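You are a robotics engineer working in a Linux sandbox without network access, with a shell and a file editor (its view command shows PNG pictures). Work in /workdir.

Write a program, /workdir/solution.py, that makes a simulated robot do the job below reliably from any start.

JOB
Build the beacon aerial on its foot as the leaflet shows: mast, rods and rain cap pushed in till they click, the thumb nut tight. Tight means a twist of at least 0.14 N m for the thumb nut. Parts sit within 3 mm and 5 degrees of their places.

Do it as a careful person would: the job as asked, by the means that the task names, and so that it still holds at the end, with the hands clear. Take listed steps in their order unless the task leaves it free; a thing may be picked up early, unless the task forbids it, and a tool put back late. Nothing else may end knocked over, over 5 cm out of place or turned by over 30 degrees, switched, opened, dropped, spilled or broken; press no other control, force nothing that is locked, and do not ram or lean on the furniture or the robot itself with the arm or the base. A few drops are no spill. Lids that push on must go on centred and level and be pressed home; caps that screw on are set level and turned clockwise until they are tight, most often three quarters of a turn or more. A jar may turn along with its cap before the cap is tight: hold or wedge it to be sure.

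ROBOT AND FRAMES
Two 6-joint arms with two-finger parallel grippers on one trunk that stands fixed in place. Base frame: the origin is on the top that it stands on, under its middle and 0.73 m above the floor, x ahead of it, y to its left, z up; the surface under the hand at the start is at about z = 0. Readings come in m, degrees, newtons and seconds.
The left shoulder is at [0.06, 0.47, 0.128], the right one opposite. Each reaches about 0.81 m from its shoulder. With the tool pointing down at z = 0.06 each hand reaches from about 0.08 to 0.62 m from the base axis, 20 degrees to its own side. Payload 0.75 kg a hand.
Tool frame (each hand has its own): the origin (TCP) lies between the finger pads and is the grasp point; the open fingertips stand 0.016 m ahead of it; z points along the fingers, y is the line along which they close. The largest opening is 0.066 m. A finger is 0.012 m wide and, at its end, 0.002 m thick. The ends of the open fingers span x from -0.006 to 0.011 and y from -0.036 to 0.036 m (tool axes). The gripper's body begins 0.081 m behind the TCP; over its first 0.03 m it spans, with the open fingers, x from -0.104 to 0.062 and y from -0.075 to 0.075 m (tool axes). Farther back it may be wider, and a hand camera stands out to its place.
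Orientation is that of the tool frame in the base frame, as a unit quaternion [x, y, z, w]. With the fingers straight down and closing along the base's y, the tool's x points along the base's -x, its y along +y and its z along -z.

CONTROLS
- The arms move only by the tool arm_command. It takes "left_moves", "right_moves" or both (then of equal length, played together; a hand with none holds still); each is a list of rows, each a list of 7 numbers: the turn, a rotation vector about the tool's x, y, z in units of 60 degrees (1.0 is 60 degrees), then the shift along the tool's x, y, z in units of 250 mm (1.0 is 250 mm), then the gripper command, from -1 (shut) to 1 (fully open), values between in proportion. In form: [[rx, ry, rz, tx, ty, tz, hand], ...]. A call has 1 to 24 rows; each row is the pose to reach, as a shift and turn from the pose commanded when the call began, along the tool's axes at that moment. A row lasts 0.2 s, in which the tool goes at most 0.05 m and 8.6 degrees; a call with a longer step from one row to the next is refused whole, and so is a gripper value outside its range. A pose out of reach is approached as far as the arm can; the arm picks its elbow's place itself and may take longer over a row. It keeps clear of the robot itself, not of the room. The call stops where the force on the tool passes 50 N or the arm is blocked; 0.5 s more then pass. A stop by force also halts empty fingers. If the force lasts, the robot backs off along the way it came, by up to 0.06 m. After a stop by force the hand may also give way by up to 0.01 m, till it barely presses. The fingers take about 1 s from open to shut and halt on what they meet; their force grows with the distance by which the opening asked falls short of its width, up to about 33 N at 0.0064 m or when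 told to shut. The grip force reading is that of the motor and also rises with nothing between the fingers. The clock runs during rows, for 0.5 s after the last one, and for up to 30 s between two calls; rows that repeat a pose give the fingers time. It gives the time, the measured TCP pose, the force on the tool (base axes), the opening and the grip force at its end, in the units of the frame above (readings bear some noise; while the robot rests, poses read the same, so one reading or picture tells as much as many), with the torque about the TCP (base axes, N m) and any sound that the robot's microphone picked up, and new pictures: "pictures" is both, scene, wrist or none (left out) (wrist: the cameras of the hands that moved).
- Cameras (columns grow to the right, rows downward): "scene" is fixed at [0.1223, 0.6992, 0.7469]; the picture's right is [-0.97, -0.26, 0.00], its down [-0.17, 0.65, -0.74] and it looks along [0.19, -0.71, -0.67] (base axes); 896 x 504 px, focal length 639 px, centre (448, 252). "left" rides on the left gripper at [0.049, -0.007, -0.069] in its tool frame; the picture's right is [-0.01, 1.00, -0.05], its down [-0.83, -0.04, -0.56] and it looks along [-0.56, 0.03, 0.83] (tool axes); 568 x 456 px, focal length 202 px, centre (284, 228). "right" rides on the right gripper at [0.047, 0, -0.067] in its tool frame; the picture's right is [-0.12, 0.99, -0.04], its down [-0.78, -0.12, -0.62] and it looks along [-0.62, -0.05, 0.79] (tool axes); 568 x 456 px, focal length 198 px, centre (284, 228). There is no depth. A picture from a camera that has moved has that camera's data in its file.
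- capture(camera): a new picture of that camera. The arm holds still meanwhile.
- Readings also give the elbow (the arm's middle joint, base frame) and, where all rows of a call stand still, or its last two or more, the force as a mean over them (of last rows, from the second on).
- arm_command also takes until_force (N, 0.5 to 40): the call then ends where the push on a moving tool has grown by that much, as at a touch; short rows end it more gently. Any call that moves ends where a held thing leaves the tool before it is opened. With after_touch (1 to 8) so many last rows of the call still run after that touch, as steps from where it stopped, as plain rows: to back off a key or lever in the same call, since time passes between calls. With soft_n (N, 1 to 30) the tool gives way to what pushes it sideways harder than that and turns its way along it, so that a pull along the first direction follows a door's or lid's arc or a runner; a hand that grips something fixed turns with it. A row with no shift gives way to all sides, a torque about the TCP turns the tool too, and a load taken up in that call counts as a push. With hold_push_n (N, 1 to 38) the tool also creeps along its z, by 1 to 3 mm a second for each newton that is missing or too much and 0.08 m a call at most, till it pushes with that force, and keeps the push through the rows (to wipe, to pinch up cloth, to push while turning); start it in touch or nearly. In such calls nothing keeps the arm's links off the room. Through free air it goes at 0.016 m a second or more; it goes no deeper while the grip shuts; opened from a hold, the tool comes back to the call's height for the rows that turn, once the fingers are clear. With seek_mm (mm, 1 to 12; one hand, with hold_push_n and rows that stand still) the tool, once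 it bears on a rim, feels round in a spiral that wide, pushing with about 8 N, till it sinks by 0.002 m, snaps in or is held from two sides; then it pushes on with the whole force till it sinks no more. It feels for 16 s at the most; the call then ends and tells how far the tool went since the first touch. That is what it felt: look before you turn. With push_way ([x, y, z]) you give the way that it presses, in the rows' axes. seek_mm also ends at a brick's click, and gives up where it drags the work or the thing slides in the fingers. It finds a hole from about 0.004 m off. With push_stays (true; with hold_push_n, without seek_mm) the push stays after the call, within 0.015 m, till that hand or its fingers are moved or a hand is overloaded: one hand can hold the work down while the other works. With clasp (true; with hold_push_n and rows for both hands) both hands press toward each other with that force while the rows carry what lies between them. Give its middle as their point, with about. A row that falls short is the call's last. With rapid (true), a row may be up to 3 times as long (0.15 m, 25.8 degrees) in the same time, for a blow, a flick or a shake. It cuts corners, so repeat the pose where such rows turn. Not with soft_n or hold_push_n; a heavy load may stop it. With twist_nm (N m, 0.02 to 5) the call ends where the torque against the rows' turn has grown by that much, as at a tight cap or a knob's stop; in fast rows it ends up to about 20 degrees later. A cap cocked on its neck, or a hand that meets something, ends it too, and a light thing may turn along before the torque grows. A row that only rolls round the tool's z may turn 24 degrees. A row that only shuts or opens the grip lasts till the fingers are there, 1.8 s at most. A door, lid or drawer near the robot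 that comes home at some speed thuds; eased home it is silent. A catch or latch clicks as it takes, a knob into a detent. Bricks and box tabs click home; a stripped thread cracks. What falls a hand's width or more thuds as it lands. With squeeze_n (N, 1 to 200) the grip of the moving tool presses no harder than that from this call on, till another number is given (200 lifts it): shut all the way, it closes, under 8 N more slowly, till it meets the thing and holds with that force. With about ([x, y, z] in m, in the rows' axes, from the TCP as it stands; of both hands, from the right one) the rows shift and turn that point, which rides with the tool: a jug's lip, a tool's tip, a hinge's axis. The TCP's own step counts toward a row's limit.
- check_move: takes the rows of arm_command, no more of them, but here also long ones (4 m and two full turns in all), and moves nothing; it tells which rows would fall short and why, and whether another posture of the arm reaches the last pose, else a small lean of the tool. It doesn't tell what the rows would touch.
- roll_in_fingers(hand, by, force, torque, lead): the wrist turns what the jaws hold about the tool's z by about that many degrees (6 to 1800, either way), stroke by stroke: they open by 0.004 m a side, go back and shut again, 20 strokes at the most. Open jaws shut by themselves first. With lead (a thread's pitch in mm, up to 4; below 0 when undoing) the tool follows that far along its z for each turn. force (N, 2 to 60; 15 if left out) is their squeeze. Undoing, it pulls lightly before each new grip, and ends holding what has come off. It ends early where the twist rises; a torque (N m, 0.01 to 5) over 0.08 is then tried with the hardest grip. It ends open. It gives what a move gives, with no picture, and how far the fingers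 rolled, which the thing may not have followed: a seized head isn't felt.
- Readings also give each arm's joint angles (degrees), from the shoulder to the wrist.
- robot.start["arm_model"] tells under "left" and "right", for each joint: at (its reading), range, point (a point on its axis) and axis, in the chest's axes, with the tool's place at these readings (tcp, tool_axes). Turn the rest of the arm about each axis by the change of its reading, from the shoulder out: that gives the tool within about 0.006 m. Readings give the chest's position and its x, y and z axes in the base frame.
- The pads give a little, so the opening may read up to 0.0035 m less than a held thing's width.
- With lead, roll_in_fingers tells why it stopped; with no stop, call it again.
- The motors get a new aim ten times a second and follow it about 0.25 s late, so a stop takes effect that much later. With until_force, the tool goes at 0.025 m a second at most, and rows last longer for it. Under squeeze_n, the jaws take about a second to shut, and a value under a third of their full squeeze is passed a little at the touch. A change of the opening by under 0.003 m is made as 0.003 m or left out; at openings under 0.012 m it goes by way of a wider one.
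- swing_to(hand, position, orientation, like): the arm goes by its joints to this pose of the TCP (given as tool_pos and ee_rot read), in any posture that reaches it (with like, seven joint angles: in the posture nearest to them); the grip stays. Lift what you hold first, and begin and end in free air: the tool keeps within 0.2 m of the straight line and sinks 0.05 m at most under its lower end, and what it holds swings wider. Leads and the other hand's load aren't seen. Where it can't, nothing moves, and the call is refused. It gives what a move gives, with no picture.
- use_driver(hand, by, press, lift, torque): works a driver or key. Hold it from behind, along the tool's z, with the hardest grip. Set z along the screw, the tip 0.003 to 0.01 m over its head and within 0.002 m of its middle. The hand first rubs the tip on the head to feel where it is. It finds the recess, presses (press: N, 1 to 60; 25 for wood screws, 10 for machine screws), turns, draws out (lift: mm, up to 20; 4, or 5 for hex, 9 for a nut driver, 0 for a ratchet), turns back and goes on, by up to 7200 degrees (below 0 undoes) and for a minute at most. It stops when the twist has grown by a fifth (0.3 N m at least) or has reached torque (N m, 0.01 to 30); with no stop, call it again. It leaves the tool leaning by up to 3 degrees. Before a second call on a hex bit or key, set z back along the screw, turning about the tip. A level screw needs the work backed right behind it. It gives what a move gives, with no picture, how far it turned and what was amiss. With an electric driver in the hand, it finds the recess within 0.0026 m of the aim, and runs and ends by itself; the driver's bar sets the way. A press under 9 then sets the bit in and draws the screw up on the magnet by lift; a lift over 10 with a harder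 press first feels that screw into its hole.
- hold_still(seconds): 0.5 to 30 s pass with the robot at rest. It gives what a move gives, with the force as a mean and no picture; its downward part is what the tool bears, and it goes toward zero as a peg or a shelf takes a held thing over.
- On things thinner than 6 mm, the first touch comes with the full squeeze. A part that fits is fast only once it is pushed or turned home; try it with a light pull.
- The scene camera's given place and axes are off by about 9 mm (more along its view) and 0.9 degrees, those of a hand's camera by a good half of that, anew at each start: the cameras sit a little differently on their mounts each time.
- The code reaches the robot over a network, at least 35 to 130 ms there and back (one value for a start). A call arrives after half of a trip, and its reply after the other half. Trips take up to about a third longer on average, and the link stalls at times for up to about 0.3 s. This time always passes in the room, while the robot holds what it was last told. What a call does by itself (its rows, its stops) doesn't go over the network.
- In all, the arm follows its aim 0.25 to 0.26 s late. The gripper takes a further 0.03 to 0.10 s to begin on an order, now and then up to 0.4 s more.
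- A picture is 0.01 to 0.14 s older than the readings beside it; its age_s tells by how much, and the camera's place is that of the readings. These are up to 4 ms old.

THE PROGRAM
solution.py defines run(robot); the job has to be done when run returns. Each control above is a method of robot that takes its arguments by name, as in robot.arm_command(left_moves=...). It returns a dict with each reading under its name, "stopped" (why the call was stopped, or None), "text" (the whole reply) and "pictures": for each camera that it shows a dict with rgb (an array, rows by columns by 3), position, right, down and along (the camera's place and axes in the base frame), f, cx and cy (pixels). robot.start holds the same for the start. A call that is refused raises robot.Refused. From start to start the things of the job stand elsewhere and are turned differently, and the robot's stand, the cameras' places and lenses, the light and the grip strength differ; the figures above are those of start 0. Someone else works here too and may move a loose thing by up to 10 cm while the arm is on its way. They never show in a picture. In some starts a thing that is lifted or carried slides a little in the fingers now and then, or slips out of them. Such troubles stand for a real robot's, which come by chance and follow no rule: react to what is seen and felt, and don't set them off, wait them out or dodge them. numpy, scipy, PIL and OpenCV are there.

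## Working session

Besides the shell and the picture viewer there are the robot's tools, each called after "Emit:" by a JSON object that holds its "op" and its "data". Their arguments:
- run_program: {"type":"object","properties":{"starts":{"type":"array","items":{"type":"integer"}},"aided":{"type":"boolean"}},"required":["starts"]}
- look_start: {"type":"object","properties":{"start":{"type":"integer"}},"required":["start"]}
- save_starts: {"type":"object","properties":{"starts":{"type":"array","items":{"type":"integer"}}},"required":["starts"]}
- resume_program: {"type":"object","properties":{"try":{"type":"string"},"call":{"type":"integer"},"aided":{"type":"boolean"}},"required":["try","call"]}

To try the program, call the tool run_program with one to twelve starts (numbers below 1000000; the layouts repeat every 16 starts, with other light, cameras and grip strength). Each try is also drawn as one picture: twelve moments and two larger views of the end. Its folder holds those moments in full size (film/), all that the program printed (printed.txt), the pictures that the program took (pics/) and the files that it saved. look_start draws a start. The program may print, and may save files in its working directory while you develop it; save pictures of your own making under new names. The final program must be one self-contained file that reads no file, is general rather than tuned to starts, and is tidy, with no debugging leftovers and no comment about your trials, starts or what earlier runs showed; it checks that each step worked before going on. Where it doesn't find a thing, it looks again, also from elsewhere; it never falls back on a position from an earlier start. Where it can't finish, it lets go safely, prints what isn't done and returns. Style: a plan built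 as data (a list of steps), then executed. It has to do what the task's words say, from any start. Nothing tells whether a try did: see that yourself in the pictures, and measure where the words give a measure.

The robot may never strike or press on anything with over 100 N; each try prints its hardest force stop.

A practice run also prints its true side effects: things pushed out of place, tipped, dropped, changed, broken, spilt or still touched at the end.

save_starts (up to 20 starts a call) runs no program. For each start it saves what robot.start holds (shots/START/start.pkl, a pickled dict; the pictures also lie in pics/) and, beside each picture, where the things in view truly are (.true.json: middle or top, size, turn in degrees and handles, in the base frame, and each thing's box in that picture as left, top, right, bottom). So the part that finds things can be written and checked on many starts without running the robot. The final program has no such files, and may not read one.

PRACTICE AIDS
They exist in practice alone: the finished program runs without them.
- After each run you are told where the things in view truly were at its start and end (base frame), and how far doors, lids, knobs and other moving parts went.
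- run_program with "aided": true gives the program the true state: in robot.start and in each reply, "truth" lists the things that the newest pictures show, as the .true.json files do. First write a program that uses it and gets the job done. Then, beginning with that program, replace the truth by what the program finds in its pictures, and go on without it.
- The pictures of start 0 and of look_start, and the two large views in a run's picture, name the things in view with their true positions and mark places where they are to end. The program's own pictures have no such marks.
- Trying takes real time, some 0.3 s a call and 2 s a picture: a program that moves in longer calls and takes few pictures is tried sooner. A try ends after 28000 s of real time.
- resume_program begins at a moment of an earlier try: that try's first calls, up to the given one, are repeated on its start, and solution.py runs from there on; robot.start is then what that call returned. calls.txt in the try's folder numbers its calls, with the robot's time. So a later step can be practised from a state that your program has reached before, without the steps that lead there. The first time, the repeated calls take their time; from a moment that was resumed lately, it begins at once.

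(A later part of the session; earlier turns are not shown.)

```bash
cd /workdir && cat src/build.py src/rig.py
```

```text
@dataclass
class Step:
    """A part, the part that takes it, its seat on that, and how it is made fast. Lengths are in mm.

    The two meet at depth before the seat. The part rests short of the seat till it is made fast.
    """

    part: str
    base: str
    seat: np.ndarray
    depth: float
    short: float
    finish: str

    def berth(self, belief):
        place = belief[self.base] @ pose(self.seat[:3, 3] * belief.mm, self.seat[:3, :3])
        if is_rod(self.part):
            return Berth(place, [0.022 * place[:3, 2], 0.025 * place[:3, 2] + 0.04 * Z])
        return Berth(place, [(max(self.depth, 20) + 18) * belief.mm * Z])


def rod_steps(kind, hub, sides):
    return [Step(f"{kind} {number}", hub, spun(rad(side)) @ pose(13.3 * X + 12.2 * Z) @ LYING, 12, 2, "click")
            for number, side in enumerate(sides, 1)]


PLAN = [
    Step("reflector hub", "foot", pose(40 * Z), 48, 0, "rest"),
    *rod_steps("reflector rod", "reflector hub", (270, 180, 0, 90)),
    Step("mast", "foot", pose(65.5 * Z), 22.5, 2, "click"),
    Step("feed hub", "mast", pose(100.3 * Z), 45, 0, "rest"),
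    Step("thumb nut", "feed hub", pose(26 * Z), 19, 5.5, "screw"),
    *rod_steps("dipole rod", "feed hub", (0, 90, 270, 180)),
    Step("rain cap", "feed hub", pose(26 * Z), 8, 2, "click"),
]
# Where to aim, in mm beside the seat's axis, when a part does not go in at once.
AIMS = ((0, 0), (0, 0), (0, 0), (1.5, 0), (-1.5, 0), (0, 1.5), (0, -1.5), (3, 0), (-3, 0))
PITCH = 0.001
TIGHT_TWIST, AIMED_TWIST = 0.18, 0.23


class Builder(Handler):
    """Carries out the plan."""

    def take_stock(self):
        """Finds the foot, the leaflet and all parts. Rods are numbered from the foot outward."""
        views, belief = self.survey(), self.belief
        names = sorted((step.part for step in PLAN), key=lambda name: (name != "mast", not is_rod(name)))
        self.room.place_leaflet(find_leaflet(views))
        self.locate("foot", MIDDLE, views)
        for name in names:
            self.locate(name, belief[belief.things[-1]][:3, 3], views)
            self.room.add_holder(name)
        self.room.place_leaflet(find_leaflet(views))
        for name, other in combinations(names, 2):
            if kind_of(name) == kind_of(other) and belief.from_foot(name) > belief.from_foot(other):
                belief.swap(name, other)

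    def in_the_way(self):
        """The loose parts that the growing aerial would run into or shut in."""
        later, names, rods, passing = deepcopy(self.room), [], [], []
        for step in PLAN:
            name, belief, berth = step.part, later.belief, step.berth(later.belief)
            shape, place = belief.shape(name), belief[name]
            if belief.from_foot(name) < AERIAL_ROOM:
                now, then = (holds(room, name, lying_berth(name, place)) for room in (self.room, later))
                run_into = distances(passing, lift_path(shape, place, 0)).min() < 0.012
                shut_in = distances(rods, lift_path(shape, place)).min() < 0.01
                if run_into or shut_in or now and (not then or then[0].merit < now[0].merit - 0.5):
                    names.append(name)
            if is_rod(name):
                rods.append((shape, berth.place))
                passing += [(shape, pose(shift) @ berth.place) for shift in berth.shifts]
            belief.put(name, berth.place, spread(1, 1))
        return names

    def set_aside(self, name):
        later = deepcopy(self.belief)
        for step in PLAN:
            berth = step.berth(later)
            if step.part == name:
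                break
            later.put(step.part, berth.place, spread(1, 1))
        carry = plan_aside(self.room, name, berth)
        if carry and not self.relay(name, carry):
            raise Trouble(f"the {name} has been moved")

    def offset(self, step):
        """The part's pose in the frame of its seat."""
        place = self.belief[step.part]
        for arm in self.arms:
            place = self.belief.tool(arm) @ place if arm.holds == step.part else place
        return inverse(step.berth(self.belief).place) @ place

    def is_within(self, step, gap):
        """Whether the part is in line with its seat and no more than gap (mm) short of it."""
        offset = self.offset(step)
        return norm(offset[:2, 3]) < 0.005 and -0.009 < offset[2, 3] < gap * self.belief.mm and offset[2, 2] > 0.98

    def sight_joint(self, step, arm, slack):
        """Looks at the part and at what takes it. Tells whether the part is seen."""
        belief, view = self.belief, self.look(arm)
        belief.loosen(step.part, spread(slack, slack))
        if step.base != "foot":
            belief.loosen(step.base, spread(0.2 * slack, np.multiply([0.3, 0.3, 2], slack)))
        seen = self.sight_load(view) is None if arm.holds else self.track(view, step.part, leaps=SLIDES)
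        self.track(view, step.base)
        return seen

    def insert(self, step, hold):
        """Lines the held part up with its seat, pushes it in and lets go of it."""
        belief, arm, depth = self.belief, hold.arm, step.depth * self.belief.mm

        def tool(gap, aim=(0, 0)):
            return step.berth(belief).place @ pose((aim[0] / 1000, aim[1] / 1000, gap)) @ hold.spin @ inverse(belief[step.part])

        self.travel(arm, pose(step.berth(belief).shifts[-1]) @ tool(0))
        for gap, slack in ((0.016, 1), (0.01, 0.3)):
            self.sight_joint(step, arm, slack)
            self.glide(arm, tool(depth + gap), 0.002)
        for aim in AIMS:
            self.sight_joint(step, arm, 0.3)
            self.glide(arm, tool(depth + 0.007, aim), 0.002)
            gap = self.push(arm, partial(tool, aim=aim), depth, 30 if step.finish == "click" else 12)
            note("TRY", step.part, aim, "gap %.1f" % (gap * 1e3), self.clicked)  # dev
            if self.clicked or gap < (step.short + 2.5) * belief.mm:
                self.sight_joint(step, arm, 1); report(self, "SEATED", step)  # dev
                self.let_go(0.06)
                return self.sight_seated(step, arm)
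            self.glide(arm, tool(depth + 0.01), 0.002)
            self.sight_joint(step, arm, 1)
        raise Trouble(f"the {step.part} does not go in")

    def sight_seated(self, step, arm):
        """Looks for the part at its seat, and elsewhere if it has not stayed there."""
        place = step.berth(self.belief).place
        self.belief.put(step.part, place @ pose(step.short * self.belief.mm / 2 * Z), spread([1, 1, 2], 2))
        if not self.sight_joint(step, arm, 1):
            self.steer(arm, pose(0.03 * Z) @ self.belief.tool(arm) @ spun(rad(15)))
            if not self.sight_joint(step, arm, 1):
                self.locate(step.part, place[:3, 3])
        report(self, "RESULT", step)  # dev

    def come_to(self, step, hold, gap):
        """Brings the open fingers to a hold on a part that is that far short of its seat."""
        shifts = lying_berth(step.part, None).shifts
        if not self.approach([step.base, step.part], hold, shifts, lambda: step.berth(self.belief).place @ pose(gap * Z)):
            raise Trouble(f"the {step.base} is not to be seen")

    def press_home(self, step):
        """Pushes on a shoulder of a part that is in but not home, with the arm that gives way least."""
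        belief, gap = self.belief, (step.short + 3) * self.belief.mm
        berth = lying_berth(step.part, step.berth(belief).place @ pose(gap * Z))

        def merit(hold):
            return hold.merit - 500 * hold.arm.give(berth.place @ hold.spin @ hold.grasp.tool, berth.place[:3, 2])

        hold = max(holds(self.room, step.part, berth, bearings(step.part, belief.mm)), key=merit, default=None)
        if not hold:
            raise Trouble(f"no hand gets at the {step.part}")
        note("PRESS", step.part, hold.arm.side)  # dev
        self.come_to(step, hold, gap)
        self.set_fingers(hold.arm, 0)
        self.push(hold.arm, lambda gap: step.berth(belief).place @ pose(gap * Z) @ hold.spin @ hold.grasp.tool, 1, 33)
        self.withdraw(hold, 0.06)
        self.sight_seated(step, hold.arm)

    def tighten(self, step):
        """Runs the nut down stroke by stroke. Tells whether it has taken the twist of a tight one."""
        belief = self.belief
        hold, first, last = plan_stroke(self.room, step.part, step.berth(belief))
        arm = hold.arm
        note("STROKE", arm.side, first, last, hold.merit)  # dev

        def tool(degrees, sink=0):
            return pose(-sink * Z) @ step.berth(belief).place @ hold.spin @ spun(-rad(degrees)) @ hold.grasp.tool

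        def grip(start, end):
            self.follow(arm, [tool(angle) for angle in sweep_angles(start, end)], arm.lead)
            self.track(self.look(arm), step.base)
            self.glide(arm, tool(end), 0.0012, 4)
            self.set_fingers(arm, 0)
            if not hold.grasp.fits(arm.width):
                self.withdraw(hold, 0.06)
                self.sight_seated(step, arm)
                raise Trouble(f"the fingers missed the {step.part}")

        self.come_to(step, hold, 0)
        at, twist_nm = 0, 0
        for _ in range(int(1.6 * 360 * step.short * belief.mm / PITCH / (last - first)) + 2):
            grip(at, first)
            lead = arm.lead
            stroke = [tool(angle, 0.0005 + PITCH * (angle - first) / 360) for angle in sweep_angles(first, last)]
            if self.follow(arm, stroke, lead, may_stop=["torque"], twist_nm=0.13)["stopped"]:
                twist_nm = self.wring(arm, step.berth(belief).place)
            note("stroke", "roll %.0f" % np.degrees(arm.angles[5]), "w %.1f" % (arm.width * 1e3), arm.force, twist_nm, truth_of("thumb nut"))  # dev
            self.set_fingers(arm, hold.grasp.opening)
            at = min(range(first, last + 30), key=lambda angle: norm(belief.angles(arm, tool(angle)) - arm.angles))
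            if twist_nm > TIGHT_TWIST:
                break
        self.withdraw(hold, 0.03)
        self.sight_seated(step, arm)
        return twist_nm > TIGHT_TWIST

    def wring(self, arm, axis):
        """Turns the gripped nut on in small steps till it takes the twist aimed at. Returns the most that it took."""
        about, most = inverse(self.belief.tool(arm)) @ axis, 0
        for _ in range(25):
            twists = []
            for degrees in (1.2, 0):
                self.play(arm, [arm.commanded @ about @ spun(-rad(degrees)) @ inverse(about)])
                twists.append(-arm.torque @ arm.read[:3, 2])
            most = max(most, np.mean(twists))
            note("wring %.2f %.2f" % tuple(twists), "roll %.1f" % np.degrees(arm.angles[5]))  # dev
            if most > AIMED_TWIST:
                break
        return most

    def mount(self, step):
        """Does what is left of a step, and checks it."""
        if not self.is_within(step, step.depth - 3):
            self.insert(step, self.fetch(step.part, step.berth(self.belief)))
        if not self.is_within(step, step.depth - 3):
            raise Trouble(f"the {step.part} has not stayed in")
        if step.finish == "screw":
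            checkpoint(self, 100)  # dev
            fast = self.tighten(step)
        else:
            if not (self.clicked if step.finish == "click" else self.is_within(step, 4.5)):
                self.press_home(step)
            fast = self.clicked or step.finish == "rest"
        if not (fast and self.is_within(step, 4.5)):
            raise Trouble(f"the {step.part} is not home")

    def free_hands(self):
        """After trouble: notes what has been lost, and puts down what is still held."""
        for arm in self.arms:
            name = arm.holds
            if not name:
                self.set_fingers(arm, min(max(arm.opening, arm.width + 0.019), OPEN))
                continue
            self.set_fingers(arm, 0)
            step = next(step for step in PLAN if step.part == name)
            if arm.width < 0.004:
                self.let_go(0.02)
                self.locate(name, self.belief[name][:3, 3])
            elif self.is_within(step, step.depth - 3):
                self.let_go(0.06)
            else:
                self.put_away()

    def persist(self, action, subject):
        """Tries an action till it goes through without trouble. Tells whether it did."""
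        for attempt in range(6):
            try:
                if attempt:
                    self.free_hands()
                action(subject)
                return True
            except Trouble as trouble:
                print(f"Trouble: {trouble}.")
                note("TROUBLE", trouble); checkpoint(self, 200 + _n[0])  # dev
        return False

    def build(self, done):
        """Goes through the plan, and adds each step that has worked to done."""
        self.take_stock()
        for name in self.in_the_way():
            self.persist(self.set_aside, name)
        for step in PLAN:
            self.clicked = False
            if not self.persist(self.mount, step):
                break
            done.append(step)

    def stand_back(self):
        self.persist(lambda arms: self.free_hands(), self.arms)
        for arm in self.arms:
            self.persist(self.park, arm)


def run(robot):
    builder, done = Builder(robot), []
    try:
        builder.build(done)
    except Trouble as trouble:
        print(f"Trouble: {trouble}.")
    builder.stand_back()
    left = [step.part for step in PLAN[len(done):]]
    print(f"Not done: {', '.join(left)}." if left else "The aerial is built.")


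class Trouble(Exception):
    """A step cannot go on as planned."""


class Rig:
    """Moves the hands to true poses and looks through their cameras."""

    def __init__(self, robot):
        self.robot, self.clicked = robot, False
        self.arms = [Arm(side, robot.start) for side in ("left", "right")]
        self.belief = Belief(self.arms)
        self.room = Room(self.belief, self.arms)
        for arm in self.arms:
            picture, prior = Picture(robot.start["pictures"][arm.side]), carried(spread(4, 0.33), arm.mount)
            arm.mount = inverse(fit(picture, Fingers(arm.width), inverse(arm.mount), prior).frame)

    def take(self, reply):
        for arm in self.arms:
            arm.take(reply)
        self.clicked |= bool(re.search("heard:.*(snap|click)", reply["text"]))
        return reply

    def play(self, arm, poses, may_stop=(), **options):
        """Commands the poses, one to a row. A stop is trouble unless one of the words in may_stop tells of it."""
        for first in range(0, len(poses), 20):
            batch = poses[first:first + 20]
            steps = [twist(inverse(arm.commanded) @ each) for each in batch]
            rows = [np.r_[step[3:] / rad(60), step[:3] / 0.25, 2 * arm.opening / OPEN - 1].tolist() for step in steps]
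            reply = self.take(self.robot.arm_command(**{f"{arm.side}_moves": rows}, **options))
            reason = reply["stopped"] or "out of reach" in reply["text"] and "it could not reach"
            if reason:
                arm.order(arm.read if reply["stopped"] else arm.forward(arm.solve(arm.read) - arm.SAG))
                if any(word in reason for word in may_stop):
                    break
                arm.balks.append(arm.read)
                raise Trouble(f"the {arm.side} arm stopped: {reason}")
            for each in batch:
                arm.order(each)
        return reply

    def look(self, arm):
        reply = self.play(arm, [arm.commanded], pictures="wrist")
        self.belief.moved(arm)
        return View(self.belief, arm, reply["pictures"][arm.side])

    def set_fingers(self, arm, opening):
        rows = 2 + int(abs(arm.width - opening) / 0.012)
        arm.opening = opening
        self.play(arm, [arm.commanded] * rows)

    def follow(self, arm, poses, lead, **options):
        """Takes the tool through true poses, with the joints' commands that far ahead of their readings."""
        commands = [arm.commanded]
        for each in poses:
            commands += straight(commands[-1], arm.forward(self.belief.angles(arm, each) + lead), 1.03)
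        return self.play(arm, commands[1:] + commands[-1:], **options)

    def cross(self, arm, goal):
        """Takes the hand through free air to about that pose."""
        poses, spare = route(self.room, arm, self.belief.tool(arm), goal)
        note("route", arm.side, len(poses), "spare %.0f" % (spare * 1e3)) if spare < 0 else 0  # dev
        if spare < -0.02:
            raise Trouble(f"the {arm.side} hand has no clear way")
        arm.commanded = arm.forward(arm.solve(arm.read) + 0.7 * np.clip(arm.lead, -0.04, 0.04) + 0.3 * (arm.wound - arm.SAG))
        self.follow(arm, poses, -arm.SAG)

    def park(self, arm):
        if norm((arm.read - parking(arm))[:3, 3]) > 0.05:
            self.cross(arm, parking(arm))

    def travel(self, arm, goal):
        """Crosses over with the other hand out of the way."""
        self.park(next(other for other in self.arms if other is not arm))
        self.cross(arm, goal)

    def miss(self, arm, goal):
        """Shift and turn, in the base's axes, that the readings still have to make."""
        wanted = arm.forward(self.belief.angles(arm, goal))
        return np.r_[(wanted - arm.read)[:3, 3], turn_vector(wanted @ inverse(arm.read))]

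    def steer(self, arm, goal):
        """One straight move to a pose near by, which first winds up each joint against its friction."""
        before = arm.solve(arm.read)
        wanted = self.belief.angles(arm, goal) - before
        wanted *= np.abs(wanted) > rad(0.05)
        winding = (np.sign(wanted) * arm.friction - arm.wound) * (wanted != 0) * 0.85
        start = arm.solve(arm.commanded) + winding
        poses = straight(arm.forward(start), arm.forward(start + wanted), 0.3)
        self.play(arm, poses + poses[-1:] * 2)
        short = np.clip((wanted - arm.solve(arm.read) + before) * np.sign(wanted), -0.005, 0.005)
        arm.friction = np.clip(arm.friction + 0.08 * short * (np.abs(winding) > arm.friction), rad(0.03), rad(1))

    def glide(self, arm, goal, within=0.003, tries=3):
        """Goes straight to a pose near by, and makes up for what the soft joints leave over."""
        for _ in range(tries):
            self.steer(arm, goal)
            left = self.miss(arm, goal)
            if norm(left[:3]) < within and norm(left[3:]) < 15 * within:
                break

    def inch(self, arm, tool, depth):
        """Comes up to tool(depth), or to a touch, in short steps along the poses tool(gap). Returns the gap and the lead."""
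        way, leads, gaps = unit((tool(0) - tool(1))[:3, 3]), [], [np.inf] * 3
        while True:
            miss = self.miss(arm, tool(0))[:3]
            gap = miss @ way
            note("inch gap %.1f" % (gap * 1e3), "lat", (miss - gap * way) * 1e3, "F %.1f" % (-arm.force @ way))  # dev
            if gap < gaps[-1] - 0.0003:
                leads.append(arm.lead)
            if gap < depth + 0.0012 or gap > gaps[-3] - 0.0006:
                return gap, np.mean(leads[-2:], 0)
            gaps.append(gap)
            self.steer(arm, pose(-0.35 * (miss - gap * way)) @ tool(max(gap - 0.002, depth)))

    def bear(self, arm, angles, force):
        """Bears on something from that posture. More force than the arm keeps up without stalling is given briefly."""
        rates = arm.rates(angles)[:3]
        strain = rates.T @ (force @ arm.read[:3, :3]) / arm.STIFFNESS
        share = STALL_LAG / max(norm(rates @ strain), STALL_LAG)
        peak, steady = arm.forward(angles + strain), arm.forward(angles + share * strain)
        poses = straight(arm.commanded, steady, 0.3)
        if share < 1:
            poses += straight(steady, peak) + [peak] + straight(peak, steady)
        return self.play(arm, poses + [steady], may_stop=["blocked", "reach"])["stopped"]

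    def push(self, arm, tool, depth, most):
        """Pushes along the line of poses tool(gap), hard only once past depth, till a click or a stop. Returns the gap."""
        way = unit((tool(0) - tool(1))[:3, 3])
        (gap, lead), force, self.clicked = self.inch(arm, tool, depth), 0, False
        free = arm.force  # dev
        for _ in range(50):
            entered = gap < depth - 0.003
            stride = 0.004 if entered and gap > 0.006 else 0.002
            if self.bear(arm, self.belief.angles(arm, tool(gap - stride)) + lead, force * way):
                lead = -arm.SAG
            gap, before = self.miss(arm, tool(0))[:3] @ way, gap
            m = self.miss(arm, tool(0)); note("push gap %.1f" % (gap * 1e3), "lat", (m[:3] - gap * way) * 1e3, "rot", np.degrees(m[3:]), "F %.1f of %.0f" % ((free - arm.force) @ way, force), free - arm.force)  # dev
            force = force + 3 if before - gap < 0.3 * stride else max(force - 600 * (before - gap), 0)
            if self.clicked or gap < -0.006 or force > (most if gap < depth - 0.003 else min(most, 10)):
                break
        self.bear(arm, arm.solve(arm.read) + lead - arm.wound, 0 * way)
        return gap

    def track(self, view, name, slack=1, leaps=()):
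        """Fits a thing near where it is believed to be, else up to each of leaps (mm) farther, and learns from that."""
        belief, arm = self.belief, view.arm
        others = [other for other in belief.things if other != name and (not is_rod(other) or other == arm.holds)]
        blockers = [(belief.shape(other), belief.in_view(arm, other)[0]) for other in others]
        best = None
        for leap in (0, *leaps):
            prior = belief.doubt(arm, name) + spread(slack + leap, slack + 1.5 * leap)
            found = fit(view.picture, belief.shape(name), belief.in_view(arm, name)[0], prior, blockers)
            if not best or found.share > max(best.share + 0.08, 0.55):
                best = found
                belief.loosen(name, spread(leap, 1.5 * leap))
            if best.share > 0.72:
                break
        _last[0] = belief.shape(name), belief.in_view(arm, name)[0], best, blockers  # dev
        return best.share > 0.45 and best.count >= 15 and belief.learn(arm, name, best, 60)
```

```bash
cd /workdir && cat src/belief.py src/view.py src/room.py src/paths.py
```

```text
class Belief:
    """A Kalman filter over the arms' errors, the size of the kit and the poses of the things.

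    Poses are in the base frame with z counted from the table; that of a held thing is in its tool's frame.
    """

    ARM_ERRORS = np.r_[rad([1.2, 0.8, 1.0, 2.5, 2.5, 2.5]), 0.002, 0.002, 0.006, rad([0.35] * 3)]
    DRIFT = spread(0.7, 0.2)

    def __init__(self, arms):
        self.values, self.slots, self.covariance, self.seen_from = {}, {}, np.zeros((0, 0)), {}
        self.put("size", np.array([0.97]), np.array([[0.025 ** 2]]))
        for arm in arms:
            self.put(arm.side, np.zeros(12), np.diag(self.ARM_ERRORS ** 2))
            self.put(f"{arm.side} drift", np.zeros(6), self.DRIFT)
            self.seen_from[arm.side] = arm.read

    def __getitem__(self, name):
        return self.values[name]

    @property
    def things(self):
        return [name for name, value in self.values.items() if value.ndim == 2]

    @property
    def mm(self):
        """A millimetre of the drawing, in metres."""
        return self["size"][0] / 1000

    def shape(self, name):
        kind = kind_of(name)
        return Shape(SOLIDS[kind], MARKS.get(kind, ()), self["size"][0], BLUNT.get(kind, ()))

    def from_foot(self, name):
        return norm((self[name] - self["foot"])[:3, 3])

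    def swap(self, name, other):
        for table in (self.values, self.slots):
            table[name], table[other] = table[other], table[name]

    def put(self, name, value, covariance):
        if name not in self.slots:
            self.slots[name] = slice(len(self.covariance), len(self.covariance) + len(covariance))
            self.covariance = np.pad(self.covariance, (0, len(covariance)))
        self.values[name] = value
        self.loosen(name, covariance, keep=0)

    def stand(self, name, place, height, slack):
        """Takes a thing to stand level at that height, within about slack of a place, both in mm."""
        level = pose([*place[:2, 3], height * self.mm]) @ spun(np.arctan2(place[1, 0], place[0, 0]))
        self.put(name, level, spread([slack, slack, 0.2], [0.1, 0.1, min(2 * slack, 10)]))

    def adopt(self, name, sightings):
        """Starts afresh on a loose thing from its sightings, the best of them first."""
        place = sightings[0].place
        if is_rod(name):
            self.put(name, place, spread(10, 6))
        else:
            self.stand(name, place, REST_HEIGHTS.get(name, 0), 30)
            self.loosen(name, spread([0, 0, 4], [1.5, 1.5, 0]) * (name == "mast"))
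        for sighting in sightings:
            if sighting.support > 0:
                self.moved(sighting.view.arm)
                self.learn(sighting.view.arm, name, sighting.fit, 30)

    def loosen(self, name, covariance, keep=1.0):
        slot = self.slots[name]
        self.covariance[slot] *= keep
        self.covariance[:, slot] *= keep
        self.covariance[slot, slot] += covariance

    def tool(self, arm):
        """Where the tool truly is."""
        errors = self[arm.side]
        bent = arm.read @ inverse(arm.forward(arm.angles)) @ arm.forward(arm.angles + errors[:6])
        return pose(errors[6:9]) @ bent @ pose(axes=turn(errors[9:])) @ nudge(self[f"{arm.side} drift"])

    def angles(self, arm, tool):
        """The joint readings at which the tool truly has that pose."""
        errors = self[arm.side]
        hand = pose(axes=turn(errors[9:])) @ nudge(self[f"{arm.side} drift"])
        return arm.solve(pose(-errors[6:9]) @ tool @ inverse(hand)) - errors[:6]

    def camera(self, arm):
        return self.tool(arm) @ arm.mount

    def moved(self, arm):
        """Forgets the local part of the arm's error by as much as it has moved since its last picture."""
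        gone, name = twist(inverse(self.seen_from[arm.side]) @ arm.read), f"{arm.side} drift"
        keep = 0.97 * np.exp(-norm(gone[:3]) / 0.25 - norm(gone[3:]) / 1.2)
        self.values[name] = keep * self[name]
        self.loosen(name, (1 - keep ** 2) * self.DRIFT, keep)
        self.seen_from[arm.side] = arm.read

    def error_rates(self, arm, place):
        """How the pose in the arm's camera of what rests at a place changes with each estimate of the arm's errors."""
        rates, carry = np.zeros((6, len(self.covariance))), -adjoint(inverse(place) @ self.tool(arm))
        rates[:, self.slots[arm.side]] = np.c_[carry @ arm.rates(arm.angles), carry[:, :3] @ arm.read[:3, :3].T, carry[:, 3:]]
        rates[:, self.slots[f"{arm.side} drift"]] = carry
        return rates

    def in_view(self, arm, name):
        """The thing's pose in the arm's camera, and how that changes with each estimate."""
        held = arm.holds == name
        seen = inverse(arm.mount if held else self.camera(arm)) @ self[name]
        rates = self.error_rates(arm, self[name]) * (not held)
        rates[:, self.slots[name]] = np.eye(6)
        rates[:3, self.slots["size"]] = inverse(seen)[:3, 3:] / self["size"]
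        return seen, rates

    def doubt(self, arm, name):
        """Covariance of the thing's pose in the arm's camera."""
        rates = self.in_view(arm, name)[1]
        return rates @ self.covariance @ rates.T

    def learn(self, arm, name, found, limit=np.inf):
        """Takes in a fit, unless it is too far from what was expected."""
        guess, rates = self.in_view(arm, name)
        spin = nearest_spin(name, found.frame, guess)
        information = adjoint(spin).T @ found.information @ adjoint(spin) * 30 / (30 + found.count)
        seen = pose(found.frame[:3, 3] * self["size"] / found.size, found.frame[:3, :3]) @ spin
        surprise = -twist(inverse(seen) @ guess)
        weight = information @ np.linalg.inv(np.eye(6) + (self.doubt(arm, name) + spread(0.08, 0.08)) @ information)
        if surprise @ weight @ surprise > limit:
            return False
        gain = self.covariance @ rates.T @ weight
        self.covariance -= gain @ rates @ self.covariance
        self.covariance = (self.covariance + self.covariance.T) / 2
        for key in self.values:
            step = gain[self.slots[key]] @ surprise
            self.values[key] = self[key] @ nudge(step) if self[key].ndim == 2 else self[key] + step
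        return True


CELL = 0.0015
TABLE = np.stack(np.meshgrid(np.arange(-0.08, 0.72, CELL), np.arange(-0.64, 0.6, CELL), [0], indexing="ij"), -1)[:, :, 0]
REST_HEIGHTS = {"mast": 8, "reflector rod": 20, "dipole rod": 20}
LYING = pose(axes=turn(Y * rad(90)))
LEAFLET = np.array([(0, -0.21, 0), (0, 0.21, 0), (0.107, 0.21, 0.265), (0.107, -0.21, 0.265)])


class View:
    """A picture from a hand's camera, with the arm as it stood."""

    def __init__(self, belief, arm, data):
        self.belief, self.arm, self.picture, self.seen = belief, copy(arm), Picture(data), {}
        Fingers(arm.width).cover(self.picture, inverse(arm.mount))
        pixels = self.pixels(TABLE[60:400:6, 160:700:6]).reshape(-1, 2)
        shown = pixels[self.picture.shows(pixels)]
        self.wood = np.median(self.picture.colours(shown) if len(shown) else self.picture.rgb[0], 0)

    @property
    def camera(self):
        return self.belief.camera(self.arm)

    def pixels(self, points):
        return self.picture.pixels(apply(inverse(self.camera), points))

    def tinted(self, colour, pixels):
        red, green, blue = np.moveaxis(np.log((self.picture.colours(pixels) + 4) / (self.wood + 4)), -1, 0)
        tints = np.stack([np.maximum(red, blue), red - blue, red + blue - 2 * green], -1)
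        ranges = [TINTS[each] for each in colour.split(" or ")]
        return np.any([((least < tints) & (tints < most)).all(-1) for least, most in ranges], 0)

    def match(self, points, directions, patches, headings):
        """How well (%) a level outline and its colour patches fit, for each heading and every second cell of the table."""
        pixels = self.pixels(TABLE + Z * np.median(points[:, 2]))
        shown = self.picture.shows(pixels)
        fields = {colour: cv2.dilate(np.uint8(self.tinted(colour, pixels) & shown), None) for colour in patches}
        fields.update(enumerate(nearness(edge_gaps(self.picture.colours(pixels), shown), 1.5)))
        margin, (rows, columns) = int(norm(points[:, :2]).max() / CELL) + 2, shown.shape
        fields = {key: np.pad((250 * field).astype(np.uint16), margin) for key, field in fields.items()}

        def mean_under(spots, heading, keys):
            cells = np.rint(apply(spun(heading), spots)[:, :2] / CELL).astype(int) + margin
            return sum(fields[key][row:row + rows:2, column:column + columns:2]
                       for (row, column), key in zip(cells, keys)) / np.float32(250 * len(cells))

        def scores(heading):
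            fits = [mean_under(spots, heading, [colour] * len(spots)) for colour, spots in patches.items()]
            return mean_under(points, heading, slant_of(apply(spun(heading), directions) * [1, -1, 0])) * np.prod(fits, 0)

        return np.array([np.uint8(100 * scores(heading)) for heading in headings])

    def likely_places(self, kind):
        """The poses on the table at which such a thing fits best."""
        shape, mm = self.belief.shape(kind), self.belief.mm
        rest = pose(Z * REST_HEIGHTS.get(kind, 0) * mm) @ (LYING if is_rod(kind) else np.eye(4))
        patches = {colour: apply(rest, spots * mm) for colour, spots in PATCHES[kind].items()}
        eye, height = apply(inverse(rest), 20 * Z), np.vstack(list(patches.values()))[0, 2]
        points, directions = shape.edges(eye, 0.012 if kind == "foot" else 0.0035)
        keep = ~shape.hides(eye, points)
        points, directions = apply(rest, points), directions @ rest[:3, :3].T
        keep &= (np.abs(points[:, 2] - height) < 0.0065) & (np.abs(directions[:, 2]) < 0.8) & (points[:, 0] < 0.09)
        headings = rad(np.arange(0, 360, 5) if is_rod(kind) else [0] if is_round(kind) else np.arange(0, 90, 6))
        scores = self.match(points[keep], directions[keep], patches, headings)
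        best, places = scores.max(0), []
        while best.max() > 25 and len(places) < 60:
            row, column = np.unravel_index(best.argmax(), best.shape)
            places.append(pose(TABLE[2 * row, 2 * column]) @ spun(headings[scores[:, row, column].argmax()]) @ rest)
            cv2.circle(best, (int(column), int(row)), 3, 0, -1)
        return sorted(places, key=lambda place: -self.likeness(kind, inverse(self.camera) @ place))

    def colouring(self, kind, frame):
        """The share of a thing's patches that show their colour. The mast hides half of its own."""
        shares = [self.tinted(colour, self.picture.pixels(apply(frame, spots * self.belief.mm))).mean()
                  for colour, spots in PATCHES[kind].items()]
        return min(np.mean(shares) * (2 if kind == "mast" else 1), 1)

    def likeness(self, kind, frame):
        points, normals = outline(self.picture, self.belief.shape(kind), frame)
        nearness = self.picture.nearness(self.picture.pixels(points), slant_of(normals), 2.5)
        return nearness.sum() / (len(points) + 5) + 0.35 * self.colouring(kind, frame)

    def doubt(self, place, other):
        """Covariance, for another view, of a pose that has been seen from here alone."""
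        ray = np.r_[apply(inverse(place), self.camera[:3, 3]), 0, 0, 0]
        rates = self.belief.error_rates(self.arm, place) - self.belief.error_rates(other.arm, place)
        return spread(2, 3) + np.outer(ray, ray) * 0.025 ** 2 + rates @ self.belief.covariance @ rates.T

    def is_clear(self, kind, place, bodies):
        """Whether such a thing would be in plain view at a place: neither behind nor right before any of the bodies."""
        back = inverse(self.camera)
        points = 1.1 * apply(back @ place, self.belief.shape(kind).edges(X, 0.005)[0] * [0.4, 0.4, 1])
        blockers = [(shape, back @ frame) for shape, frame in bodies]
        return norm(points).min() < 0.55 and visible(self.picture, points, blockers).mean() > 0.7

    def sight(self, kind, place, source):
        """Fits such a thing near a place that the source view suggests."""
        found = fit(self.picture, self.belief.shape(kind), inverse(self.camera) @ place, source.doubt(place, self))
        support = found.share - 0.6 * (1 - self.colouring(kind, found.frame)) - (0.43 if is_rod(kind) else 0.55)
        return Sighting(self, found, max(support, -0.1))

    def sightings(self, kind):
        """Everything in the picture that has the edges and the colour of such a thing."""
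        if kind not in self.seen:
            self.seen[kind] = [self.sight(kind, place, self) for place in self.likely_places(kind)[:10 if is_rod(kind) else 3]]
        return [sighting for sighting in self.seen[kind] if sighting.support > 0]


@dataclass
class Sighting:
    """A fit in a view, and by how much it is better than one that clutter gives."""

    view: View
    fit: Fit
    support: float

    @property
    def place(self):
        return self.view.camera @ self.fit.frame


def support(sightings):
    return sum(sighting.support for sighting in sightings)


def find(kind, views, bodies):
    """Groups of sightings, one for each such thing that the views may show beside the known bodies. The best come first."""
    def clear(sightings):
        return sorted((each for each in sightings if each.view.is_clear(kind, each.place, bodies)),
                      key=lambda each: -each.support)

    leads = []
    for lead in clear(sighting for view in views for sighting in view.sightings(kind)):
        if all(norm((lead.place - other.place)[:3, 3]) > 0.012 for other in leads):
            leads.append(lead)
    groups = [clear(view.sight(kind, lead.place, lead.view) for view in views if view.is_clear(kind, lead.place, bodies))
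              for lead in leads[:5]]
    return sorted(filter(None, groups), key=support, reverse=True)


def find_leaflet(views):
    """The middle of the leaflet's lower edge, with x pointing behind it."""
    points, directions = map(np.vstack, zip(*(line(LEAFLET[side - 1], LEAFLET[side], 0.025) for side in range(4))))
    shifts = np.array(list(product(np.arange(0.42, 0.75, 0.012), np.arange(-0.3, 0.3, 0.015), [0])))
    headings = rad(np.arange(-30, 31, 3))

    def score(view, heading):
        pixels, onward = (view.pixels(apply(spun(heading), points + step * directions) + shifts[:, None]) for step in (0, 0.01))
        fits = view.picture.nearness(pixels, slant_of((onward - pixels)[..., ::-1] * [1, -1]), 3)
        return np.where(view.picture.shows(pixels), fits, 0.25).sum(1)

    scores = np.array([sum(score(view, heading) for view in views) for heading in headings])
    turned, shifted = np.unravel_index(scores.argmax(), scores.shape)
    return pose(shifts[shifted]) @ spun(headings[turned])


ARM_BASE = Shape([("square", 102, 0, 20), ("round", 110, 0, 88), ("round", 60, 0, 165)])
POLE_BASE = Shape([("round", 56, 0, 65)])
POLE = Shape([("round", 30, 0, 600)])
PARKED_HAND = Shape([("square", 85, 215, 500)])
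BOARD = Shape([("square", 225, 0, 150)])
RACK_PIECE = Shape([("square", 45, 0, 20)])


def parking(arm):
    return pose((0.27, 0.52 * arm.sign, 0.25), DOWN)


class Room:
    """What the hands have to keep clear of."""

    def __init__(self, belief, arms):
        self.belief, self.arms, self.racks, self.leaflet = belief, arms, [], []
        self.fixtures = [(POLE_BASE, np.eye(4)), (POLE, pose(0.06 * Z, turn(-Y * rad(10))))]
        self.fixtures += [(ARM_BASE, pose(arm.shoulder * [1, 1, 0])) for arm in arms]

    def place_leaflet(self, edge):
        self.leaflet = [(BOARD, edge @ pose(axes=turn(Y * rad(112))) @ pose(-0.08 * X - 0.008 * Z))]

    def add_holder(self, name):
        """Notes the block or the stretch of rack under a thing."""
        place = self.belief[name]
        if name == "mast":
            self.fixtures.append((self.belief.shape("block"), pose(-Z * place[2, 3]) @ place))
        elif is_rod(name):
            heading = spun(np.arctan2(place[1, 2], place[0, 2]))
            self.racks += [(RACK_PIECE, pose(apply(place, along * Z) * [1, 1, 0]) @ heading) for along in (0.1, 0.19)]

    def things(self, but=()):
        held = [arm.holds for arm in self.arms]
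        return [(self.belief.shape(name), self.belief[name]) for name in self.belief.things if name not in (*held, *but)]

    def bodies(self, but=()):
        return self.fixtures + self.leaflet + self.things(but)

    def clearance(self, arm, tools, opening, carrying=False, but=()):
        """The least distance from the hand, or what it carries, to anything but the table, for each pose."""
        clouds = [arm.body(tool, opening) for tool in tools]
        points, room = np.array([cloud for cloud, _ in clouds]), clouds[0][1]
        if carrying and arm.holds:
            load = apply(self.belief[arm.holds], self.belief.shape(arm.holds).edges(X, 0.006)[0])
            points, room = np.hstack([points, [apply(tool, load) for tool in tools]]), np.pad(room, (0, len(load)))
        other = next(parking(each)[:3, 3] * [1, 1, 0] for each in self.arms if each is not arm)
        bodies = self.bodies(but) + [(PARKED_HAND, pose(other + ahead * X)) for ahead in (-0.1, 0.05)]
        gaps = distances(bodies, points.reshape(-1, 3)).reshape(len(tools), -1)
        return (gaps - room).min(1), (points[..., 2] - room).min(1)


def lift_path(shape, place, height=0.09):
    """Points that a thing passes as it is lifted from a place."""
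    points = apply(place, shape.edges(X, 0.008)[0])
    return np.vstack([points + rise * Z for rise in np.linspace(0, height, 7)])


def distances(bodies, points, enough=0.1):
    gaps = np.full(len(points), enough)
    for shape, frame in bodies:
        extent = max(np.hypot(1.42 * half, high) for _, half, _, high in shape.solids)
        near = norm(points - frame[:3, 3]) < extent + enough
        if near.any():
            gaps[near] = np.minimum(gaps[near], shape.distance(apply(inverse(frame), points[near])))
    return gaps


ROW_SHIFT, ROW_TURN = 0.045, rad(8.3)


def rows_needed(poses):
    steps = np.array([twist(inverse(a) @ b) for a, b in zip(poses, poses[1:])])
    return np.maximum(norm(steps[:, :3]) / ROW_SHIFT, norm(steps[:, 3:]) / ROW_TURN)


def straight(start, end, pace=1.0):
    """Poses one row apart from start, which is left out, to end."""
    count, whole = int(rows_needed([start, end])[0] / pace) + 1, twist(inverse(start) @ end)
    return [start @ nudge(whole * (row + 1) / count) for row in range(count)]


def sweep(arm, start, end, height, roll_at):
    """Poses from start to end by the joints, no lower than height. The wrist rolls at that share of the way, if given."""
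    stops = first, last = arm.solve(start), arm.solve(end)
    if roll_at is not None:
        halt = (first + roll_at * (last - first))[:5]
        stops = first, np.r_[halt, first[5]], np.r_[halt, last[5]], last
    poses = [start]
    for a, b in zip(stops, stops[1:]):
        count = int(8.4 * rows_needed([arm.forward(angles) for angles in np.linspace(a, b, 9)]).max()) + 2
        for angles in np.linspace(a, b, count)[1:]:
            poses += straight(poses[-1], arm.raised(arm.forward(angles), height))
    return poses[1:]


def route(room, arm, start, end):
    """The lowest way up, across and down from start to end that keeps clear of everything."""
    best, most = None, -np.inf
    for height, roll_at in product((0.1, 0.14, 0.18, 0.22, 0.26, 0.3, 0.34), (None, 0.5, 0, 1)):
        over_start, over_end = arm.raised(start, height), arm.raised(end, height)
        up, down = straight(start, over_start, 0.8), straight(over_end, end, 0.6)
        across = sweep(arm, over_start, over_end, height, roll_at)
        gaps = np.minimum(*room.clearance(arm, [start, *up, *across, *down], arm.width, carrying=True))
        places = np.array([start, *up, *across, *down])[:, :2, 3]
        needed = np.minimum(*(gaps[end] - 0.004 + 0.6 * norm(places - places[end]) for end in (0, -1)))
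        spare = min((gaps - np.minimum(needed, 0.028)).min(), min(arm.ease(arm.solve(each)) + 3 for each in across) / 1000)
        if spare > most:
            best, most = up + across + down, spare
        if spare >= 0:
            break
    return best, most
```

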